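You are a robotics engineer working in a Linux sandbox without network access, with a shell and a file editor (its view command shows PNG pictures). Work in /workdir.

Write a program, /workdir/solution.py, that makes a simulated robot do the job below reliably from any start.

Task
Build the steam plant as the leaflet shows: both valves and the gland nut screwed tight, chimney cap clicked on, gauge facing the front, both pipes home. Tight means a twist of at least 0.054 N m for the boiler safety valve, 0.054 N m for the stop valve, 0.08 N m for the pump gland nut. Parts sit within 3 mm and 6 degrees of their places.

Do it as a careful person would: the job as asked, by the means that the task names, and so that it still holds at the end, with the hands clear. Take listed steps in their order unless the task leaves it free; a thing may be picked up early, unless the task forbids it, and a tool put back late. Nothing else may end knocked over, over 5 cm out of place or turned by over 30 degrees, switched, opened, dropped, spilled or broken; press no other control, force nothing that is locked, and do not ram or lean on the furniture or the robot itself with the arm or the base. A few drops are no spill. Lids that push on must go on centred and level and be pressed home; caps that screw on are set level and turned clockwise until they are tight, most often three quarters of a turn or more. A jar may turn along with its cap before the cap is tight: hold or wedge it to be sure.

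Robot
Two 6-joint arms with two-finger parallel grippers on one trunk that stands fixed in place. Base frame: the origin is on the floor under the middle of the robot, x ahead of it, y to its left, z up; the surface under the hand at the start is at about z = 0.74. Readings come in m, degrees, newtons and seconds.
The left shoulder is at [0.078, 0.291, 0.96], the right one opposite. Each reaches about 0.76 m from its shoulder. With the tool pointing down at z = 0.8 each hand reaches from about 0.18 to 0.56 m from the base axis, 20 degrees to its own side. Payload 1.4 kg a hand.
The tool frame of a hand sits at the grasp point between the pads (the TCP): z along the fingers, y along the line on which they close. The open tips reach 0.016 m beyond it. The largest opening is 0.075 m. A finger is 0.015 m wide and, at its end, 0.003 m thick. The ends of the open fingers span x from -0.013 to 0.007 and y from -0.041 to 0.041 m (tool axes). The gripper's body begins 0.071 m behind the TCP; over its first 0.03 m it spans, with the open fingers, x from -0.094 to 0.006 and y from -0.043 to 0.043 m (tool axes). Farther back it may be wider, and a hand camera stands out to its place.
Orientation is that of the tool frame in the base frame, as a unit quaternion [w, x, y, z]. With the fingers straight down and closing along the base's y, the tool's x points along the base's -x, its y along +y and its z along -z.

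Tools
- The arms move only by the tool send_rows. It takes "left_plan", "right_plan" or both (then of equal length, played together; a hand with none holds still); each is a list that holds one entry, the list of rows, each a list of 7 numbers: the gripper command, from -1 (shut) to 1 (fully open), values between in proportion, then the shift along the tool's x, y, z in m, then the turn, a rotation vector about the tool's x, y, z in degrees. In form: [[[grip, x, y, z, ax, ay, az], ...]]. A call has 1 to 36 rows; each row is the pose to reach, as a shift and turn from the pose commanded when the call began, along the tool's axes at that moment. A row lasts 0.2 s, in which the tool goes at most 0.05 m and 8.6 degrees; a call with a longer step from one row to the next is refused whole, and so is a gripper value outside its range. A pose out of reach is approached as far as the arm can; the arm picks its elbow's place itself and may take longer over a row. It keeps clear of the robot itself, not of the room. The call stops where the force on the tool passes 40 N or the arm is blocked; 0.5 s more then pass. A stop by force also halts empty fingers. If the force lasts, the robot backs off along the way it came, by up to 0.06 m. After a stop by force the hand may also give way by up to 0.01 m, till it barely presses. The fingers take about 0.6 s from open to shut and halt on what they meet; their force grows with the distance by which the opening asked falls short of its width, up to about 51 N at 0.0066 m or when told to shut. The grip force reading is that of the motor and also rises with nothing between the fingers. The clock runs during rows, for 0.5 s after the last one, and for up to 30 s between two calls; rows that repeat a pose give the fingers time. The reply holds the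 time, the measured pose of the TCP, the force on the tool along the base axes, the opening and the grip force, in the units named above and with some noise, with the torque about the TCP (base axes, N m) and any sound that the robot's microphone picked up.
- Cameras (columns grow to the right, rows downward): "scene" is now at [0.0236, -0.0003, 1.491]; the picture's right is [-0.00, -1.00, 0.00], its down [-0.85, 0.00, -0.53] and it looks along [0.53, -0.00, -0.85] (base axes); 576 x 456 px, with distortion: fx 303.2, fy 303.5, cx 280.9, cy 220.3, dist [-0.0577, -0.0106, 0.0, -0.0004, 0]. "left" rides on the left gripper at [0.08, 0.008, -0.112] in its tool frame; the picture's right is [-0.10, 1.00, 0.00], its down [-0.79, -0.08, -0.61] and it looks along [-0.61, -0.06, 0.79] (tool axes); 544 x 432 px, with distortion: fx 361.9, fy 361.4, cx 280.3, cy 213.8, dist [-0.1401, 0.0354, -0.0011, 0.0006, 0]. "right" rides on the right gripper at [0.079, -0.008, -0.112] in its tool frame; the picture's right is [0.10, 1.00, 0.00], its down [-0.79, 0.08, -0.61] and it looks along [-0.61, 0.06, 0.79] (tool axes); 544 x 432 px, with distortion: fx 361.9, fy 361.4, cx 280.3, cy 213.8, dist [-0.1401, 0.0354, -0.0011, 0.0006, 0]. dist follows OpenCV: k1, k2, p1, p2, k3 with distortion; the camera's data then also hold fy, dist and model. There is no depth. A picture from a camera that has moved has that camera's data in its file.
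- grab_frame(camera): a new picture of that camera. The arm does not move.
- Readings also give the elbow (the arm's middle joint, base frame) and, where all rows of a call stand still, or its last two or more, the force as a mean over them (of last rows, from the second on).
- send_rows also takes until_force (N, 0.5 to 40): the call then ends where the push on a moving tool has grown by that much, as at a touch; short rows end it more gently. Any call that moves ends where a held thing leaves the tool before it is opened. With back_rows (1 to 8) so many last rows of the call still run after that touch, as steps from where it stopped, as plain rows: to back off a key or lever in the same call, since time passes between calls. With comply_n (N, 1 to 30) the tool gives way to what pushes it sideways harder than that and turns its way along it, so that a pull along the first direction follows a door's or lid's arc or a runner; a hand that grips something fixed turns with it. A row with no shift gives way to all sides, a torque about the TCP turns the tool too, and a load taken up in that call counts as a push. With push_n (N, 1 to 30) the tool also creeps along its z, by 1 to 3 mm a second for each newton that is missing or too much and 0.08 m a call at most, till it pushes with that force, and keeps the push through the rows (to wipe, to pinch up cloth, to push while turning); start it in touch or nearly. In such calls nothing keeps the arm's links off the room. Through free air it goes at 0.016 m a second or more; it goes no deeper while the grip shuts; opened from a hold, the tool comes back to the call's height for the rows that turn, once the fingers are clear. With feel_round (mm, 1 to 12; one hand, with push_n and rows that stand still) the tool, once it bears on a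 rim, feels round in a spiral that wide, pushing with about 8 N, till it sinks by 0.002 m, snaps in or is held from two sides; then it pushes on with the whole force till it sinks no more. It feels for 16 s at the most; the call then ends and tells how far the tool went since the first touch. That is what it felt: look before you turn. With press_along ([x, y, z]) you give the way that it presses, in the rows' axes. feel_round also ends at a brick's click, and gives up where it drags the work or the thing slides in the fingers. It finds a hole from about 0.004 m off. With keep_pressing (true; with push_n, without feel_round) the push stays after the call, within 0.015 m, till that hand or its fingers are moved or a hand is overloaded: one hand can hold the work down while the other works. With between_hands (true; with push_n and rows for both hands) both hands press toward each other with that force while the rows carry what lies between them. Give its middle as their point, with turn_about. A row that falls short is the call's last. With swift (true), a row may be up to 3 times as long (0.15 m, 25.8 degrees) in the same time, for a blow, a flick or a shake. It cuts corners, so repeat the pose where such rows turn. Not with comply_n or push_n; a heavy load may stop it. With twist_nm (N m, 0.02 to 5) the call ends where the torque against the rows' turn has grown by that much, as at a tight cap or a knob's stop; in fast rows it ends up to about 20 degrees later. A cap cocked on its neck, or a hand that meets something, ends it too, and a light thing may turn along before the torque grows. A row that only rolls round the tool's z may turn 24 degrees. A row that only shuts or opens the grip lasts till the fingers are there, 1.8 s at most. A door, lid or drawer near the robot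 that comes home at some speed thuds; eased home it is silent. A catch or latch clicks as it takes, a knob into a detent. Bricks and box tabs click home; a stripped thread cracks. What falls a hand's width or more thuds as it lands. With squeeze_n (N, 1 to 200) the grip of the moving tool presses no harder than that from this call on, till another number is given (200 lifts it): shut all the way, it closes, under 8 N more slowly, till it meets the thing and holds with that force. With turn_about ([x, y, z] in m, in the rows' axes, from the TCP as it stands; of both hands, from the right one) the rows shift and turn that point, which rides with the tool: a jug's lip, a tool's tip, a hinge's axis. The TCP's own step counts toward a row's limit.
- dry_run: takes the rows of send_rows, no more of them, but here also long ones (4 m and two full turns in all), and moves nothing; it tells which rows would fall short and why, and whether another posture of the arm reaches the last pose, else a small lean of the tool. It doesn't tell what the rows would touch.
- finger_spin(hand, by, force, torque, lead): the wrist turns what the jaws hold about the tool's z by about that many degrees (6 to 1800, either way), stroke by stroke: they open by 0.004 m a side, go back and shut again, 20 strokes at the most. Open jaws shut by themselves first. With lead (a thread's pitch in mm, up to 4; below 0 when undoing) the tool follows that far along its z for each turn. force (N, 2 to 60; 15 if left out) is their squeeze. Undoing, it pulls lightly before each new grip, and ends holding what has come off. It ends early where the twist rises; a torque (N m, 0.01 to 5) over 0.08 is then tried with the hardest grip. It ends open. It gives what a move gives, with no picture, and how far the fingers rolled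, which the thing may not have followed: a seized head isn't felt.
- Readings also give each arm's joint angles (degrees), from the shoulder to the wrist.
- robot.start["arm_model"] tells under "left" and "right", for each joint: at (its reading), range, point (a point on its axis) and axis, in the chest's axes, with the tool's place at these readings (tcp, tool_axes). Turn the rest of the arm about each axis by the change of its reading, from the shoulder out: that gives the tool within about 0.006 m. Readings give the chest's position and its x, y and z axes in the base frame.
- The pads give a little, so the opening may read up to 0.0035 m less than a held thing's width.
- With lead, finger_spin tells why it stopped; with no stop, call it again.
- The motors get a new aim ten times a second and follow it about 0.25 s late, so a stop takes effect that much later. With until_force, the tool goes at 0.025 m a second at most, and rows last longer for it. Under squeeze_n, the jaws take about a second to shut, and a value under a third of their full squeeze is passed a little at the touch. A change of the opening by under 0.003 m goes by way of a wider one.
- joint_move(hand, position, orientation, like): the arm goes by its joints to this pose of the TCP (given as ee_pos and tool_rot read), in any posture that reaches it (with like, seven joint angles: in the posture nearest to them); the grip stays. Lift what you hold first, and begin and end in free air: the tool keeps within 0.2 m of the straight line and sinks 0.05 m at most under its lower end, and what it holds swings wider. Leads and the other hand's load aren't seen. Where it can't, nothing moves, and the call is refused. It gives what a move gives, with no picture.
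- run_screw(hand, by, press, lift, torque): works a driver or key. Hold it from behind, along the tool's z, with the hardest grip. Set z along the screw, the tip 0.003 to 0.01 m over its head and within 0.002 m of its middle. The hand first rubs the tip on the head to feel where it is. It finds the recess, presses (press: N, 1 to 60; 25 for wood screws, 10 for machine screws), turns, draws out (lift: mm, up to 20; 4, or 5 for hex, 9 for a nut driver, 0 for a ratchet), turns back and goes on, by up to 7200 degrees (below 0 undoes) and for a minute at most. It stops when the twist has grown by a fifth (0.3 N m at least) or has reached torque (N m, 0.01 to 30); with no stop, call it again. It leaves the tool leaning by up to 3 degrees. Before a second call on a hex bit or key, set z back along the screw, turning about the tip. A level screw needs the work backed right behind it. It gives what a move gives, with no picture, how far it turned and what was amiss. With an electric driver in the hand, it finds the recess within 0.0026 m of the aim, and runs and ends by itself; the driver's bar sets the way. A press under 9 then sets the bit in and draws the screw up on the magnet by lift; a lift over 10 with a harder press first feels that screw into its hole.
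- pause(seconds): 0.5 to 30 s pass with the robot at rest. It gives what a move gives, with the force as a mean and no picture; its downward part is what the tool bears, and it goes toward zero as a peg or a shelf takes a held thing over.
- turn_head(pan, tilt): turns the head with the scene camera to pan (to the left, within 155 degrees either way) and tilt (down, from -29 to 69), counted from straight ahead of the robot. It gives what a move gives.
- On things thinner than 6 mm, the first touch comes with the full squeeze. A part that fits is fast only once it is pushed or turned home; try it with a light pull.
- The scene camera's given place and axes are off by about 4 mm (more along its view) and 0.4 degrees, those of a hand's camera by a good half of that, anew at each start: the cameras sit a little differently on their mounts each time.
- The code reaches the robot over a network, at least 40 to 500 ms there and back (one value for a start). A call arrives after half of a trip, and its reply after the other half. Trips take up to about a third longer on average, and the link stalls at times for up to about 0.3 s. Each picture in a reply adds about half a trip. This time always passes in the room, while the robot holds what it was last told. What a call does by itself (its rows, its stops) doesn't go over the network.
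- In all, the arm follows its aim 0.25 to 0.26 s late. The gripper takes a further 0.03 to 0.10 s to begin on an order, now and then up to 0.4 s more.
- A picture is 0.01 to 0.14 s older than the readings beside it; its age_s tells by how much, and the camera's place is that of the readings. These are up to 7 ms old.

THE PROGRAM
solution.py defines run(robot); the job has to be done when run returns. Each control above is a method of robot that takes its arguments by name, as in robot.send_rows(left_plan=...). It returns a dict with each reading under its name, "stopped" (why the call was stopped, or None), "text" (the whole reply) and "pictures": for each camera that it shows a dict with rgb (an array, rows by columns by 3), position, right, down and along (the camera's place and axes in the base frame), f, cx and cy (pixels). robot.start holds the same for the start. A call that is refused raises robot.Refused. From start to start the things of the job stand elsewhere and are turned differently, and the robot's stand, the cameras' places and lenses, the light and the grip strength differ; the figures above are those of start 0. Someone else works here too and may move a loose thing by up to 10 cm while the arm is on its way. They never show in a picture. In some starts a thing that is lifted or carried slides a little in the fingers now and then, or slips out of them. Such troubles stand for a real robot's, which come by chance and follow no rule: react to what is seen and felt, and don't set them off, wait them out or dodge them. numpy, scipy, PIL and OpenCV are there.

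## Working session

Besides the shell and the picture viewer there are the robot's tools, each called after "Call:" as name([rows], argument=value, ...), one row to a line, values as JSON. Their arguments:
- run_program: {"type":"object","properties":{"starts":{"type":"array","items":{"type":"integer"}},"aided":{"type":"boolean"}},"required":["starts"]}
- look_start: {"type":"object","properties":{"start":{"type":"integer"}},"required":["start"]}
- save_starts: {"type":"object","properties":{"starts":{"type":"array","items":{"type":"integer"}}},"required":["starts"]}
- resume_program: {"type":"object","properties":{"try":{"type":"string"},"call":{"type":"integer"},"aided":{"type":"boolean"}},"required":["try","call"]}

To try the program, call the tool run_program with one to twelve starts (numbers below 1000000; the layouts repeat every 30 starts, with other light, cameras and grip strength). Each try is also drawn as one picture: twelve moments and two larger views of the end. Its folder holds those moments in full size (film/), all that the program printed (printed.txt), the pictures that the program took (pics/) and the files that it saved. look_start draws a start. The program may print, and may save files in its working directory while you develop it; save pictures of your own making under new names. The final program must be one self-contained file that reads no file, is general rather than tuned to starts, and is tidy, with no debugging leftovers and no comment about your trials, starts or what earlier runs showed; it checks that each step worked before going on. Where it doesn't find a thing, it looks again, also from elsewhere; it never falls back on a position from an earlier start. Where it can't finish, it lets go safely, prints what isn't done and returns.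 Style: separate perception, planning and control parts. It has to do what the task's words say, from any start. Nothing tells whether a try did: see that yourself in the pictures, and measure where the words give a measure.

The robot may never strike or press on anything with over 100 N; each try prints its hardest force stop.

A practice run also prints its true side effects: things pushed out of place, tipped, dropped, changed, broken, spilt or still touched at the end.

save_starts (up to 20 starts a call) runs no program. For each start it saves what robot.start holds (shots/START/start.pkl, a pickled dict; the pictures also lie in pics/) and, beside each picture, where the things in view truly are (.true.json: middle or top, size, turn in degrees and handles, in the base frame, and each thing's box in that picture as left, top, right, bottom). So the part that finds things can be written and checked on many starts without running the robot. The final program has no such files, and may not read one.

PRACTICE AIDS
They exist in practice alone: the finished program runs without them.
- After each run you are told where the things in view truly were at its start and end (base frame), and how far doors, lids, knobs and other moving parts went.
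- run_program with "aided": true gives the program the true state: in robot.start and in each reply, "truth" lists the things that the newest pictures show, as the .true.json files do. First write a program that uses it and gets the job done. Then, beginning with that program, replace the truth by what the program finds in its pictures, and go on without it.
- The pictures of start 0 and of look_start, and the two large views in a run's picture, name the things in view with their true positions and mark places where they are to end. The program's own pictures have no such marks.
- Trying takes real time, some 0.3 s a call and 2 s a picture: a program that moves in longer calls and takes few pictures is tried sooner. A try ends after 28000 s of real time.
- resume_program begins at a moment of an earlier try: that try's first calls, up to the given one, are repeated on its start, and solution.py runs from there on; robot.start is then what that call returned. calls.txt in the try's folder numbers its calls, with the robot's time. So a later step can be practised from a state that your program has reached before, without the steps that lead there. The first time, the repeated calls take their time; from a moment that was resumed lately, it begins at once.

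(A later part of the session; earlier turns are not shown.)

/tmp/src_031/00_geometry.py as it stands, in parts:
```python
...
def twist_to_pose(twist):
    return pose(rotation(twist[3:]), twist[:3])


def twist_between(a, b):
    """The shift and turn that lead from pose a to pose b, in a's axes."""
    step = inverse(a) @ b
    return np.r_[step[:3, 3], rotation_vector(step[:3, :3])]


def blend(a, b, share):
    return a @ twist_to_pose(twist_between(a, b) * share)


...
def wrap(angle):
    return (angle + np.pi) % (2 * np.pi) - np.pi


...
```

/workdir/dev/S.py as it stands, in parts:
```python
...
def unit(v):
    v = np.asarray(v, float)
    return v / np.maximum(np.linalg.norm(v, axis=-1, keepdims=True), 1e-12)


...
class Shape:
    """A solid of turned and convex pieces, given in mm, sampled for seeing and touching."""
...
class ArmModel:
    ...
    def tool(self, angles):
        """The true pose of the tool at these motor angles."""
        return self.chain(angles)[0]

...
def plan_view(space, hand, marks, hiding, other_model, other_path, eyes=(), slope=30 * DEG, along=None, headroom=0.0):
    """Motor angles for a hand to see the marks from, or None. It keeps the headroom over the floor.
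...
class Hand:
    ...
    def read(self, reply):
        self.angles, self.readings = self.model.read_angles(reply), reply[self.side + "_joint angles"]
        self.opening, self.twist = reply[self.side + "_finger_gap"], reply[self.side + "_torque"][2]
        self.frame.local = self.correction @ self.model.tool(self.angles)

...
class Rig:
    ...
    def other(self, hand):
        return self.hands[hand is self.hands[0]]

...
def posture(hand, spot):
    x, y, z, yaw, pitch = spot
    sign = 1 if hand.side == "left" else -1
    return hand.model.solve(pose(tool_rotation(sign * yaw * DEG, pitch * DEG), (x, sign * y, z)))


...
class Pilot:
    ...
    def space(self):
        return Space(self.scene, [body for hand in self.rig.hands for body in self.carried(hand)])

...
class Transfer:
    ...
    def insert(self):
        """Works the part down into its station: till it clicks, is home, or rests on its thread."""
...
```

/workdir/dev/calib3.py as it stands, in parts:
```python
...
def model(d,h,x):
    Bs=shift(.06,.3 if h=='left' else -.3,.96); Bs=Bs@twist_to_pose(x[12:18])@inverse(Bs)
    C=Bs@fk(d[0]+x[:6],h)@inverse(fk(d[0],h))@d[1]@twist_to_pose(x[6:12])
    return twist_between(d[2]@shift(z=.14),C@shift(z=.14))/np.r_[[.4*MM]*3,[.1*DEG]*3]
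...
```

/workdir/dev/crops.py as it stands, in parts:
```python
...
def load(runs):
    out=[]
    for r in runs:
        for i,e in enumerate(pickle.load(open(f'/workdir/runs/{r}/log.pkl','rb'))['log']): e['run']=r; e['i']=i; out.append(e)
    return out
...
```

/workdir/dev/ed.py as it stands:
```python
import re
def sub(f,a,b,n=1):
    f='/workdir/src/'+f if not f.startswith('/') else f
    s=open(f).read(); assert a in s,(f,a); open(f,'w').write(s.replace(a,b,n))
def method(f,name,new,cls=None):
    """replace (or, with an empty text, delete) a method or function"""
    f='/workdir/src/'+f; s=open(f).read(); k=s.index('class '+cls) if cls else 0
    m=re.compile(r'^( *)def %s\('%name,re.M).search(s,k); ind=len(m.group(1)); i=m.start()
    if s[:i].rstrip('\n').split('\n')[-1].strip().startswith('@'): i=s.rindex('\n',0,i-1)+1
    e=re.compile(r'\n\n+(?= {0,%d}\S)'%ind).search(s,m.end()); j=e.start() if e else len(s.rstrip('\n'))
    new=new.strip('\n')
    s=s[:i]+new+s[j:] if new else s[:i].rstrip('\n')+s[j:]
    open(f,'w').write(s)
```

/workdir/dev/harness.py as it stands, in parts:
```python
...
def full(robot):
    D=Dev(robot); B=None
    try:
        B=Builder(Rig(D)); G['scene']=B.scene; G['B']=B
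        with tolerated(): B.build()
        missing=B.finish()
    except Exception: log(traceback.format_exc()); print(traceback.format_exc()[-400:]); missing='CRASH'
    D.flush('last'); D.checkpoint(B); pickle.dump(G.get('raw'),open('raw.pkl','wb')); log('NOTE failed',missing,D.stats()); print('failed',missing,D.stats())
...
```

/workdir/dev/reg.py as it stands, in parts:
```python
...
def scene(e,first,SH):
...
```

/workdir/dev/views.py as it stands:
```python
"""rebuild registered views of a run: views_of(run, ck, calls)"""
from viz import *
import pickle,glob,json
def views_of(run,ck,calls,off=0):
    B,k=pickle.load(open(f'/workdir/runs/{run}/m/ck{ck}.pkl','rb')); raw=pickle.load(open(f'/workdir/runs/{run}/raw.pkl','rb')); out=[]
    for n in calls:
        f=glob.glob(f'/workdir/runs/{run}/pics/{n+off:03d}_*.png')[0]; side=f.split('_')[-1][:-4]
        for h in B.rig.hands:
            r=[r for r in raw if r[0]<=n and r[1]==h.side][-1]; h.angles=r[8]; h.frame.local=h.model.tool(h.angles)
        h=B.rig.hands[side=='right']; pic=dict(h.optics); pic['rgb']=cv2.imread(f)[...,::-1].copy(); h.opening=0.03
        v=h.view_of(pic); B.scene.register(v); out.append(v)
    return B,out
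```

```bash
cd /workdir && cat dev/harness.py && cat dev/t_find.py && ls dev
```

```text
"""dev harness: logging, checkpoints, annotated crops"""
import re,os,sys,time,pickle,glob,traceback
os.environ['OPENBLAS_NUM_THREADS']='1'
from viz import *
import S
TN={v.replace('_',' ').replace('nut','gland nut'):k for k,v in NAMES.items()}
class Dev:
    def __init__(s,robot,n=0):
        s._r=robot; s.start=robot.start; s.Refused=robot.Refused; s.n=n; s.truth={}; s.f=open('log.txt','w'); s.T=None; s.ims=[]; s.t0=time.time(); s.sim=0; s.wait=0; s.pics=0
        os.makedirs('m',exist_ok=True); s._up(robot.start); G['dev']=s
    def _up(s,r):
        for t in r.get('truth',[]): s.truth[t['name']]=t
    def log(s,*a): print(re.sub(' +',' ',' '.join(map(str,(f'[{s.n}]',*a,G.pop('looks',''))))).replace('[ ','[').replace(' ]',']'),file=s.f,flush=True)
    def __getattr__(s,name):
        if name.startswith('_'): raise AttributeError(name)
        def f(**k):
            t=time.time(); r=getattr(s._r,name)(**k); s.wait+=time.time()-t; s._up(r); s.n+=1; s.sim=r.get('t',s.sim); s.pics+=name=='grab_frame'
            if name!='grab_frame':
                extra=[l for l in r['text'].split('\n') if not l.startswith(('stops so far','t:','left_','right_','chest','head pan','left joints','right joints'))]
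                if extra: s.log('TEXT',extra)
            return r
        return f
    def stats(s): return f'calls {s.n} pics {s.pics} sim {s.sim:.0f}s real {time.time()-s.t0:.0f}s waiting {s.wait:.0f}s cpu {time.process_time():.0f}s'
    def checkpoint(s,B,**k):
        r,v=B.rig.robot,B.watcher.sights; B.rig.robot=None; B.watcher.sights={}; pickle.dump((B,k),open(f'm/ck{s.n}.pkl','wb')); B.rig.robot=r; B.watcher.sights=v
    def flush(s,tag):
        if s.ims: cv2.imwrite(f'm/{tag}.jpg',sheet(s.ims,min(6,len(s.ims)))); s.ims=[]
G={}
def resume(robot,folder,n):
    B,k=pickle.load(open(f'/workdir/runs/{folder}/m/ck{n}.pkl','rb')); B.rig.robot=Dev(robot,n); G.update(k); G['scene']=B.scene; return B
def log(*a): G['dev'].log(*a)
def crop_view(v,body,extra=(),label='',size=260):
    sc=G['scene']; outs=[Outline(v,b,sc.bodies(),spacing=3) for b in (body,*extra)]
    G['dev'].ims.append(draw(v,outs,body.middle,body.shape.radius*1.2+.012,size,label=f"{G['dev'].n} {label}"))
def wrap_method(cls,name,after=None,before=None):
    old=getattr(cls,name)
    def f(self,*a,**k):
        if before: before(self,*a,**k)
        try: r=old(self,*a,**k)
        except Trouble as e:
            log('TROUBLE in',name,e); raise
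        if after: after(self,r,*a,**k)
        return r
    setattr(cls,name,f)
_read=Hand.read
def read(h,reply):
    h.force=np.array(reply.get(h.side+'_mean force',reply[h.side+'_contact_force'])); h.torque=np.array(reply[h.side+'_torque']); _read(h,reply)
Hand.read=read
def state(h):
    T=G.get('T'); o=f'{h.side[0]} gap {h.opening*1e3:.1f} F{h.force.round(0)} '
    if T is not None and T.hand is h:
        if h.load:
            g=T.target; w=h.load.world
            o+=f' off{((w-g)[:3,3]*1e3).round(1)} rot{(rotation_vector(w[:3,:3]@g[:3,:3].T)/DEG).round(1)}'
        else: o+=f' tcp-part{((h.pose-T.respin(T.body.world,h.pose@inverse(T.leg.pick))@T.leg.pick)[:3,3]*1e3).round(1)}'
    return o
wrap_method(Hand,'send',lambda h,r,aims,*a,**k: log(len(aims),state(h)))
wrap_method(Hand,'reset_aim',before=lambda h: log('NOTE reset',sys._getframe(2).f_code.co_name,((h.aim-h.lead-h.angles)/DEG).round(0)))
def _t(T,r,*a,**k):
    G['T']=T; G['scene']=T.scene; z=(T.station.place@T.leg.put)[:3,2]; y=(T.body.world@T.leg.pick)[:3,2]
    log('=== LEG',T.kind.name,T.hand.side,'final' if T.station.final else T.station.place[:3,3],f'pick {np.arccos(-y[2])/DEG:.0f}@{heading(y)/DEG:.0f} put {np.arccos(-z[2])/DEG:.0f}@{heading(z)/DEG:.0f} width {T.leg.width*1e3:.0f}')
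wrap_method(Transfer,'__init__',_t)
_look=Watcher.look
def look(self,hand,*a):
    G['scene']=self.scene; p=hand.pose.copy(); v=_look(self,hand,*a); G.setdefault('views',[]).append(v); del G['views'][:-4]
    G['looks']=G.get('looks','')+(f" {hand.side[0]}{((hand.pose-p)[:3,3]*1e3).round(1)}" if abs(hand.pose-p).max()>0 else ' UNREGISTERED'); return v
Watcher.look=look
_sight=Watcher.sight
def sight(self,hand,body,*a,**k):
    p=body.middle
    try: return _sight(self,hand,body,*a,**k)
    finally: log('sight',body.name,f'q {body.quality:.2f} moved',((body.middle-p)*1e3).round(1)); crop_view(G['views'][-1],body,label=f'sight {body.quality:.2f}')
Watcher.sight=sight
_measure=Watcher.measure
def measure(self,hand,observer,base=None,*a,**k):
    b=hand.load; p=b.local.copy(); pb=base.world.copy() if base else None; vs=_measure(self,hand,observer,base,*a,**k); d=b.local@inverse(p)
    log('measure',b.name,f'q {b.quality:.2f} in hand',(d[:3,3]*1e3).round(1),(rotation_vector(d[:3,:3])/DEG).round(1),'base',(twist_between(pb,base.world)*np.repeat([1e3,1/DEG],3)).round(1) if base else '',[round(Outline(v,base,self.scene.bodies()).support(),2) for v in vs] if base else '',state(hand),truth(b.name))
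    for v in vs: crop_view(v,b,[base] if base else [],f'{b.quality:.2f}')
    return vs
Watcher.measure=measure
_fih=Watcher.find_in_hand
def find_in_hand(self,body,views,slack):
    p=body.local.copy(); _fih(self,body,views,slack); q=edge_support(Outline(v,body,self.scene.bodies()) for v in views)
    if (q<.6 or abs(p-body.local)[:3,3].max()>.004) and G.setdefault('nd',0)<12:
        G['nd']+=1; keep=[v.learn for v in views]
        for v in views: v.learn=None; v.forget()
        pickle.dump((self.scene,body,views,slack,p),open(f"m/hand{G['dev'].n}.pkl",'wb'))
        for v,l in zip(views,keep): v.learn=l
Watcher.find_in_hand=find_in_hand
def truth(name):
    t=G['dev'].truth.get(TN[name]); return t and f"TRUE {t['centre']} yaw {t['yaw']} tilt {t.get('tilt')} z {t['foot_top_z']}"
START=int(os.getcwd().split('start')[-1]) if '_start' in os.getcwd() else None
_seated=Watcher.shows_seated
def shows_seated(self,kind,views):
    r=_seated(self,kind,views); b=self.scene.parts[kind.name]; base=self.scene.base_of(kind)
    log('CONFIRM',kind.name,r,f'q {b.quality:.2f} base q',[round(Outline(v,base,self.scene.bodies()).support(),2) for v in views],(twist_between(self.scene.seat_like(kind,b.world),b.world)*np.repeat([1e3,1/DEG],3)).round(1),truth(kind.name))
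    for v in views: crop_view(v,b,[],f'confirm {b.quality:.2f}')
    return r
Watcher.shows_seated=shows_seated
_run=Transfer.run
def t_run(T):
    if G.get('B'): G['dev'].checkpoint(G['B'],T=T)
    try: _run(T)
    except Trouble as e: log('TROUBLE',e,truth(T.kind.name)); raise
    finally: G['dev'].flush(f"{G['dev'].n}_{T.kind.name.replace(' ','_')}"); log('END',G['dev'].stats())
Transfer.run=t_run
def _stroke(T,r,length,gap,force):
    h=T.hand; log(f'stroke {length/DEG:.0f} gap {gap*1e3:.2f} torque',h.torque,'lag',((h.aim-h.lead-h.angles)/DEG).round(2))
wrap_method(Transfer,'stroke',_stroke)
_send=Hand.send
def send(h,aims,*a,**k):
    q,aim=h.angles,h.aim
    try: return _send(h,aims,*a,**k)
    finally: G.setdefault('raw',[]).append((G['dev'].n,h.side,sys._getframe(1).f_code.co_name,bool(h.load),q,aim,h.lead.copy(),h.aim,h.angles,h.force,h.torque))
Hand.send=send
wrap_method(Watcher,'find_again',lambda W,r,k: log('FOUND',k.name,W.scene.parts[k.name].middle*1e3,f'q {W.scene.parts[k.name].quality:.2f}',truth(k.name)))
def guarded(f):
    def run(robot):
        try: f(robot)
        except Exception: log(traceback.format_exc()); print(traceback.format_exc()[-600:])
        G['dev'].flush('last'); print(G['dev'].stats())
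    return run

S.print=lambda *a: log('NOTE',*a)
def full(robot):
    D=Dev(robot); B=None
    try:
        B=Builder(Rig(D)); G['scene']=B.scene; G['B']=B
        with tolerated(): B.build()
        missing=B.finish()
    except Exception: log(traceback.format_exc()); print(traceback.format_exc()[-400:]); missing='CRASH'
    D.flush('last'); D.checkpoint(B); pickle.dump(G.get('raw'),open('raw.pkl','wb')); log('NOTE failed',missing,D.stats()); print('failed',missing,D.stats())
wrap_method(Watcher,'review',lambda W,r,*a: log('NOTE review',[n for n in G['B'].fitted if not W.scene.is_seated(KINDS[n])]))
wrap_method(Hand,'grip',before=lambda h,o,*a: sys._getframe(2).f_code.co_name=='drive' and log('NOTE late jaws'))
def _stock(W,r):
    if W.surveys==1: pickle.dump((W.scene,[h.model for h in W.rig.hands]),open(f'/tmp/scene{START%30}.pkl','wb'))
    log('NOTE found',{n:round(b.quality,2) for n,b in W.scene.parts.items() if b.quality<.75 and not b.parent},'missing',[n for n in KINDS if n not in W.scene.parts])
wrap_method(Watcher,'take_stock',_stock)
# fault injection (practice only): {start: {part: share of the carry}} in /workdir/dev/inject.txt
TODO=eval(open('/workdir/dev/inject.txt').read()).get(START,{})
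_travel=Hand.travel
def travel(h,path,pace=1.,opening=None):
    if h.load and h.load.name in TODO and len(path)>6:
        _travel(h,path[:max(2,int(len(path)*TODO.pop(h.load.name)))],pace); log('NOTE INJECT',h.load.name,h.pose[:3,3]); h.send([h.aim],h.opening+.014); h.send([h.aim]*4,0)
    _travel(h,path,pace,opening)
Hand.travel=travel
from views import *
import re,time
def views_all(run,ck,upto,since=0):
    """registered hand views of a run between two call numbers"""
    B,k=pickle.load(open(f'/workdir/runs/{run}/m/ck{ck}.pkl','rb')); raw=pickle.load(open(f'/workdir/runs/{run}/raw.pkl','rb'))
    grabs=[int(l.split()[0].strip(':.')) for l in open(f'/workdir/runs/{run}/calls.txt') if 'grab_frame' in l]
    files=sorted((f for f in glob.glob(f'/workdir/runs/{run}/pics/*.png') if '/000_' not in f),key=lambda f:int(f.split('/')[-1].split('_')[0]))
    out=[]
    for n,f in zip(grabs,files):
        side=f.split('_')[-1][:-4]
        if not since<=n<=upto or side=='scene': continue
        for h in B.rig.hands:
            r=[r for r in raw if r[0]<=n and r[1]==h.side][-1]; h.angles=r[8]; h.frame.local=h.model.tool(h.angles); h.opening=0.0
        h=B.rig.hands[side=='right']; pic=dict(h.optics); pic['rgb']=cv2.imread(f)[...,::-1].copy()
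        v=h.view_of(pic); B.scene.register(v); out.append(v)
    return B,out
if __name__=='__main__':
    B,vs=views_all('028_start28',38,38); W=B.watcher; W.surveys=0
    for c in SURVEY_CHANGES: print([round(h.model.leeway(posture(h,s+np.array(c)))/DEG) for h in B.rig.hands for s in SURVEY])
    W.survey=lambda: list(vs); W.look_around=lambda s: vs[:5]; W.close_ups=lambda k: vs[2:4]
    P=B.scene.parts; old={n:b.middle for n,b in P.items()}
    P['cap'].local=shift(.05,0,0)@P['cap'].local; P['chimney'].local=shift(0,.012,0)@P['chimney'].local; del P['lid']
    t=time.time(); W.take_stock(); print(time.time()-t,{n:(round(b.quality,2),round(np.linalg.norm(b.middle-old[n])*1e3)) for n,b in P.items()})
    P['burner'].local=B.scene.seat_of(KINDS['burner']); W.find_again(KINDS['burner']); print(P['burner'].middle-old['burner'],P['burner'].quality,B.scene.seated)
    W.find_again(KINDS['strainer']); print(P['strainer'].middle-old['strainer'],P['strainer'].quality)
    for k in KINDS.values():
        l=B.early_leg(k,[]); print(k.name,l and l.cost,end='; ')
S.py
__pycache__
build.py
calib.py
calib2.py
calib3.py
calib4.py
cover.py
crops.py
det.py
detall.sh
dl.py
drops.py
ed.py
fing.pkl
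fing.py
fing2.py
fing3.py
harness.py
inject.txt
kin.py
label.py
leads.py
lg.sh
lq.sh
lying.json
lying.py
mc.py
mc2.py
mkscenes.py
pb.sh
pic.py
plot.py
py
raw.py
rec.py
reg.py
replay.py
resurvey.py
routes.py
row.py
seats.py
show.py
stack.py
steps.py
steps2.py
stretch.py
strokes.py
stub.txt
t1.py
t2.py
t3.py
t94.py
t98.py
t_find.py
tab.py
top.py
tq.py
tune.py
views.py
viz.py
why.py
```

```bash
cd /workdir && cat > dev/t4.py <<'E'
from views import *
Shape.contrast=1.0
import glob
B,k=pickle.load(open(sorted(glob.glob('/workdir/runs/031_start165/m/ck*.pkl'),key=lambda f:int(f.split('ck')[-1][:-4]))[2],'rb'))
for h in B.rig.hands: h.angles=posture(h,PARK); h.frame.local=h.model.tool(h.angles); h.load=None
for name in 'boiler','firebox','wide pipe','cap':
  r=KINDS[name].shape.radius; print(name,round(r,3))
  for spot in (.35,0),(.45,.3),(.6,.0),(.65,.3),(.5,-.3),(.72,-.1),(.3,.4):
    around=np.arange(12)*np.pi/6; marks=np.c_[np.array(spot)+.1*np.c_[np.cos(around),np.sin(around)],np.full(12,BOARD_TOP+.02)]
    o=''
    for h in B.rig.hands:
      ot=B.rig.other(h)
      for slope in 75,45:
        g=plan_view(B.pilot.space(),h,marks,B.scene.seated,ot.model,[ot.angles],slope=slope*DEG,headroom=2*r)
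        if g is None: o+=' none'
        else:
          c=(h.model.tool(g)@h.model.mount)[:3,3]-marks.mean(0); o+=f' {np.linalg.norm(c):.2f}@{np.arcsin(unit(c)[2])/DEG:.0f}'
    print(' ',spot,o)
E
dev/py t4.py
```

```text
boiler 0.068
  (0.35, 0)  0.31@60 none 0.31@60 none
  (0.45, 0.3)  0.31@63 none 0.38@47 0.38@44
  (0.6, 0.0)  0.38@53 0.38@40 0.38@53 0.38@41
  (0.65, 0.3)  0.38@53 0.38@46 0.46@39 0.46@37
  (0.5, -0.3)  0.38@44 0.38@44 0.31@60 0.31@54
  (0.72, -0.1)  0.38@44 0.38@44 0.38@47 0.38@47
  (0.3, 0.4)  0.31@70 0.31@50 0.38@44 0.38@44
firebox 0.05
  (0.35, 0)  0.26@68 0.26@60 0.26@68 0.26@60
  (0.45, 0.3)  0.26@70 0.26@60 0.38@47 0.38@37
  (0.6, 0.0)  0.31@53 0.31@41 0.31@46 0.31@41
  (0.65, 0.3)  0.31@56 0.31@43 0.38@37 0.38@37
  (0.5, -0.3)  0.38@44 0.38@44 0.26@60 0.26@60
  (0.72, -0.1)  0.38@44 0.38@44 0.31@47 0.31@40
  (0.3, 0.4)  0.26@62 0.26@51 0.38@44 0.38@44
wide pipe 0.039
  (0.35, 0)  0.26@68 0.26@40 0.26@68 0.26@40
  (0.45, 0.3)  0.26@70 0.26@40 0.31@44 0.31@44
  (0.6, 0.0)  0.26@56 0.26@43 0.31@46 0.31@41
  (0.65, 0.3)  0.26@56 0.26@40 0.38@37 0.38@37
  (0.5, -0.3)  0.31@44 0.31@44 0.26@60 0.26@40
  (0.72, -0.1)  0.38@44 0.31@36 0.31@47 0.31@40
  (0.3, 0.4)  0.26@72 0.26@46 0.31@44 0.31@44
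cap 0.014
  (0.35, 0)  0.22@63 0.22@41 0.22@70 0.22@41
  (0.45, 0.3)  0.26@70 0.26@41 0.26@44 0.26@44
  (0.6, 0.0)  0.26@53 0.19@30 0.26@53 0.26@40
  (0.65, 0.3)  0.26@56 0.22@43 0.38@37 0.31@28
  (0.5, -0.3)  0.31@44 0.26@36 0.19@60 0.19@46
  (0.72, -0.1)  0.38@44 0.31@31 0.26@44 0.26@44
  (0.3, 0.4)  0.19@70 0.19@50 0.26@44 0.26@44
```

```bash
cd /workdir && python3 - <<'E'
import ast,re,collections
src=open('dev/S.py').read(); t=ast.parse(src)
words=collections.Counter(re.findall(r'[A-Za-z_]\w*',src))
for n in ast.walk(t):
    names=[]
    if isinstance(n,(ast.FunctionDef,ast.ClassDef)): names=[n.name]
    elif isinstance(n,(ast.Import,ast.ImportFrom)): names=[(a.asname or a.name).split('.')[0] for a in n.names]
    elif isinstance(n,ast.Name) and isinstance(n.ctx,ast.Store): names=[n.id]
    elif isinstance(n,ast.Attribute) and isinstance(n.ctx,ast.Store): names=[n.attr]
    elif isinstance(n,ast.arg): names=[n.arg]
    for x in names:
        if words[x]<2 and not x.startswith('__'): print('unused',x,n.lineno)
print(max(len(l) for l in src.split('\n')))
for i,l in enumerate(src.split('\n')):
    if '#' in l and '====' not in l: print(i+1,l.strip()[:150])
E
sed -n 1,40p src/00_geometry.py; grep -n "open(\|print(\|truth\|import " dev/S.py
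```

```text
unused field 10
unused blend 88
unused wrap 121
120
20 # Geometry
132 # Solid models
324 # Each part's frame: z up from its lowest face, x to the plant's right, y to its back.
522 # The gripper in its tool frame; a finger's y counts outward from its pad.
557 # The plant: its parts, where they sit and where they may be gripped
707 # Perception: fitting poses to picture edges
999 # Perception: what the colours of a picture speak for
1002 # Brightness, redness and yellowness as logarithms, taken against the board's colour:
1003 # for each material their means, spreads and correlations.
1076 # Perception: the scene
1358 # Perception: finding the parts
1674 # Planning: the model of an arm
1688 # The errors of an arm: its stand (6), its joints' zeros (6) and its camera's mount (6).
1832 # Planning: free space and paths
2031 # Planning: grasps, and routes from grasp to grasp
2306 # Planning: where to look from
2373 # Control: one arm
2647 # Control: moving about and looking
2650 # Poses of the left tool (x, y, z, heading, pitch); the right one mirrors them.
2978 # Control: picking, placing and fastening
3058 # Where things are
3112 # The steps
3372 # The job
"""Builds the model steam plant with two arms.

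Perception fits solid models of the parts to the edges in the pictures.
Planning searches grasps, regrasps and clear paths with a model of the arms.
Control servos a held part onto its seat, watched by both hand cameras.
"""
import contextlib
import copy
import itertools
from dataclasses import dataclass, field

import cv2
import numpy as np
from scipy.spatial import ConvexHull, cKDTree
from scipy.spatial.transform import Rotation

cv2.setNumThreads(1)

# =============================================================================
# Geometry
# =============================================================================

MM = 1e-3
DEG = np.pi / 180
X_AXIS, Y_AXIS, UP = np.eye(3)


def unit(v):
    v = np.asarray(v, float)
    return v / np.maximum(np.linalg.norm(v, axis=-1, keepdims=True), 1e-12)


def cross(a, b):
    a, b = np.asarray(a), np.asarray(b)
    return np.stack([a[..., 1] * b[..., 2] - a[..., 2] * b[..., 1],
                     a[..., 2] * b[..., 0] - a[..., 0] * b[..., 2],
                     a[..., 0] * b[..., 1] - a[..., 1] * b[..., 0]], -1)


def dot(a, b):
7:import contextlib
8:import copy
9:import itertools
10:from dataclasses import dataclass, field
12:import cv2
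13:import numpy as np
14:from scipy.spatial import ConvexHull, cKDTree
15:from scipy.spatial.transform import Rotation
3396:        print(f"trouble: {trouble}")
3472:                print(f"trouble: {trouble}")
3531:    print(f"not fitted: {', '.join(missing)}" if missing else "the steam plant is built")
```

```bash
cd /workdir && head -c 1500 runs/031_start151/calls.txt; ls runs/031_start151 | head -20; cat dev/replay.py | head -40; du -sh runs/031_start151/*
```

```text
1 2.2 s send_rows
2 4.8 s send_rows
3 6.0 s turn_head
4 6.1 s grab_frame
5 8.4 s send_rows
6 8.5 s grab_frame
7 11.3 s send_rows
8 11.4 s grab_frame
9 13.4 s send_rows
10 13.5 s grab_frame
11 15.3 s send_rows
12 15.4 s grab_frame
13 18.8 s send_rows
14 18.9 s grab_frame
15 21.1 s send_rows
16 21.2 s grab_frame
17 24.2 s send_rows
18 24.3 s grab_frame
19 28.4 s send_rows
20 30.3 s send_rows
21 30.4 s grab_frame
22 33.2 s send_rows
23 33.4 s grab_frame
24 35.5 s send_rows
25 35.8 s grab_frame
26 37.7 s send_rows
27 37.8 s grab_frame
28 41.0 s send_rows
29 41.1 s grab_frame
30 43.4 s send_rows
31 44.4 s send_rows
32 44.5 s grab_frame
33 47.5 s send_rows
34 47.6 s grab_frame
35 51.7 s send_rows
36 53.0 s turn_head
37 53.1 s grab_frame
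38 55.0 s turn_head
39 55.1 s grab_frame
40 88.4 s send_rows
41 88.5 s grab_frame
42 90.2 s send_rows
43 90.3 s grab_frame
44 91.8 s send_rows
45 92.9 s send_rows
46 93.9 s send_rows
47 94.9 s send_rows
48 95.9 s send_rows
49 96.9 s send_rows
50 98.5 s send_rows
51 99.8 s send_rows
52 100.8 s send_rows
53 104.9 s send_rows
54 110.6 s send_rows
55 110.7 s grab_frame
56 111.0 s grab_frame
57 112.4 s send_rows
58 113.4 s send_rows
59 114.6 s send_rows
60 119.2 s send_rows
61 121.9 s send_rows
62 122.9 s send_rows
63 122.9 s grab_frame
64 123.2 s grab_frame
65 124.5 s send_rows
66 125.5 s send_rows
67 126.7 s send_rows
68 128.0 s send_rows
69 128.1 s grab_frame
70 128.3 s grab_frame
71 131.3 s send_rows
72 131.4 s grab_frame
73 133.4 s send_rows
74 133.calls.txt
film
film.png
log.txt
m
pics
printed.txt
raw.pkl
solution.py
"""offline replay of survey logs"""
import sys; sys.path.insert(0,'/workdir/dev')
from viz import *
import pickle,glob,time
class Fake:
    Refused=KeyError
    def __init__(s,start): s.start=start
def survey(f,verbose=False):
    r=pickle.load(open(f,'rb')); rig=Rig(Fake(r['start'])); views=[]; scene=None
    for h in rig.hands: h.find_mount()
    for name,k,rep in r['log'][:r['n']]:
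        if name!='grab_frame':
            for h in rig.hands: h.read(rep)
            continue
        pic=rep['pictures'][k['camera']]; t=time.time()
        if k['camera']=='scene':
            v=View(pic,camera_pose(pic)).loosen(information(5*MM,.5*DEG)); v.screens=[b for h in rig.hands for b in h.bodies()]
            if scene is None: scene=Scene.from_overview(v); v.local=v.prior.copy()
        else: v=rig.hands[k['camera']=='right'].view_of(pic)
        p=v.local.copy(); v.good=scene.register(v); v.name=k['camera']; c=twist_between(p,v.local); views.append(v)
        if verbose: print(k['camera'],v.good,c[:3]*1e3,c[3:]/DEG,round(time.time()-t,2))
    return r,rig,scene,views
if __name__=='__main__':
    for f in sorted(glob.glob('/workdir/runs/010_start*/rec.pkl')):
        r,rig,sc,vs=survey(f,f.endswith('start9/rec.pkl')); c=np.array(r['truth']['wide copper pipe']['centre'])+[.1,.015,0]
        print(f.split('/')[-2],''.join('.x'[not v.good] for v in vs),(sc.board.world[:2,3]-c[:2])*1e3,round(heading(sc.board.world[:3,0])/DEG,2),[h.model.error[MOUNT][:3]*1e3 for h in rig.hands])
32K	runs/031_start151/calls.txt
2.6M	runs/031_start151/film
1.3M	runs/031_start151/film.png
100K	runs/031_start151/log.txt
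425M	runs/031_start151/m
115M	runs/031_start151/pics
4.0K	runs/031_start151/printed.txt
372K	runs/031_start151/raw.pkl
4.0K	runs/031_start151/solution.py
```

```bash
cd /workdir && sed -n 80,129p src/00_geometry.py; grep -n "blend\|wrap(" dev/*.py | grep -v "^dev/S.py" | head
```

```text
def twist_between(a, b):
    """The shift and turn that lead from pose a to pose b, in a's axes."""
    step = inverse(a) @ b
    return np.r_[step[:3, 3], rotation_vector(step[:3, :3])]


def blend(a, b, share):
    return a @ twist_to_pose(twist_between(a, b) * share)


def angle_between(a, b):
    return np.arccos(np.clip(dot(unit(a), unit(b)), -1, 1))


def align(a, b):
    """The least rotation that takes direction a to direction b."""
    axis = cross(a, b)
    if np.linalg.norm(axis) < 1e-9:
        axis = basis(a)[:, 0]
    return rotation(unit(axis) * angle_between(a, b))


def spun_like(place, other):
    """A pose, spun about its z to come nearest to another."""
    rot = place[:3, :3].T @ other[:3, :3]
    return place @ turn(UP, np.arctan2(rot[1, 0] - rot[0, 1], rot[0, 0] + rot[1, 1]))


def basis(z):
    z = unit(z)
    x = X_AXIS if abs(z[0]) < 0.9 else Y_AXIS
    x = unit(x - z * (x @ z))
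    return np.stack([x, cross(z, x), z], 1)


def heading(vector):
    return np.arctan2(vector[1], vector[0])


def wrap(angle):
    return (angle + np.pi) % (2 * np.pi) - np.pi


def tool_rotation(yaw, pitch, roll=0.0):
    """Fingers down, then leant by pitch toward the heading yaw, then rolled."""
    return (rotation(UP * yaw) @ rotation(-Y_AXIS * pitch) @ np.diag([-1.0, 1.0, -1.0])
            @ rotation(UP * roll))

dev/det.py:14:        k=KINDS[n].symmetry; ye=wrap((heading(b.world[:3,0])-t['yaw']*DEG)*k)/k/DEG if t and k and tilt<45 else 0
```

```bash
cd /workdir && python3 - <<'E'
import sys; sys.path.insert(0,'dev')
from ed import *
sub('00_geometry.py','''def blend(a, b, share):
    return a @ twist_to_pose(twist_between(a, b) * share)


''','')
sub('00_geometry.py','''def wrap(angle):
    return (angle + np.pi) % (2 * np.pi) - np.pi


''','')
sub('00_geometry.py','import dataclass, field','import dataclass')
E
echo "def wrap(angle): return (angle + np.pi) % (2 * np.pi) - np.pi" >> dev/viz.py
python3 dev/build.py x && python3 -c "
import time;t=time.time()
import solution;print(time.time()-t)"; cp -r src /tmp/src_032; rm -rf runs/02[0-8]_start*/m runs/029_start*/m/*.pkl; df -h . | tail -1
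```

```text
0.5220921039581299
/dev/vda        252G   17G   65G  21% /
```

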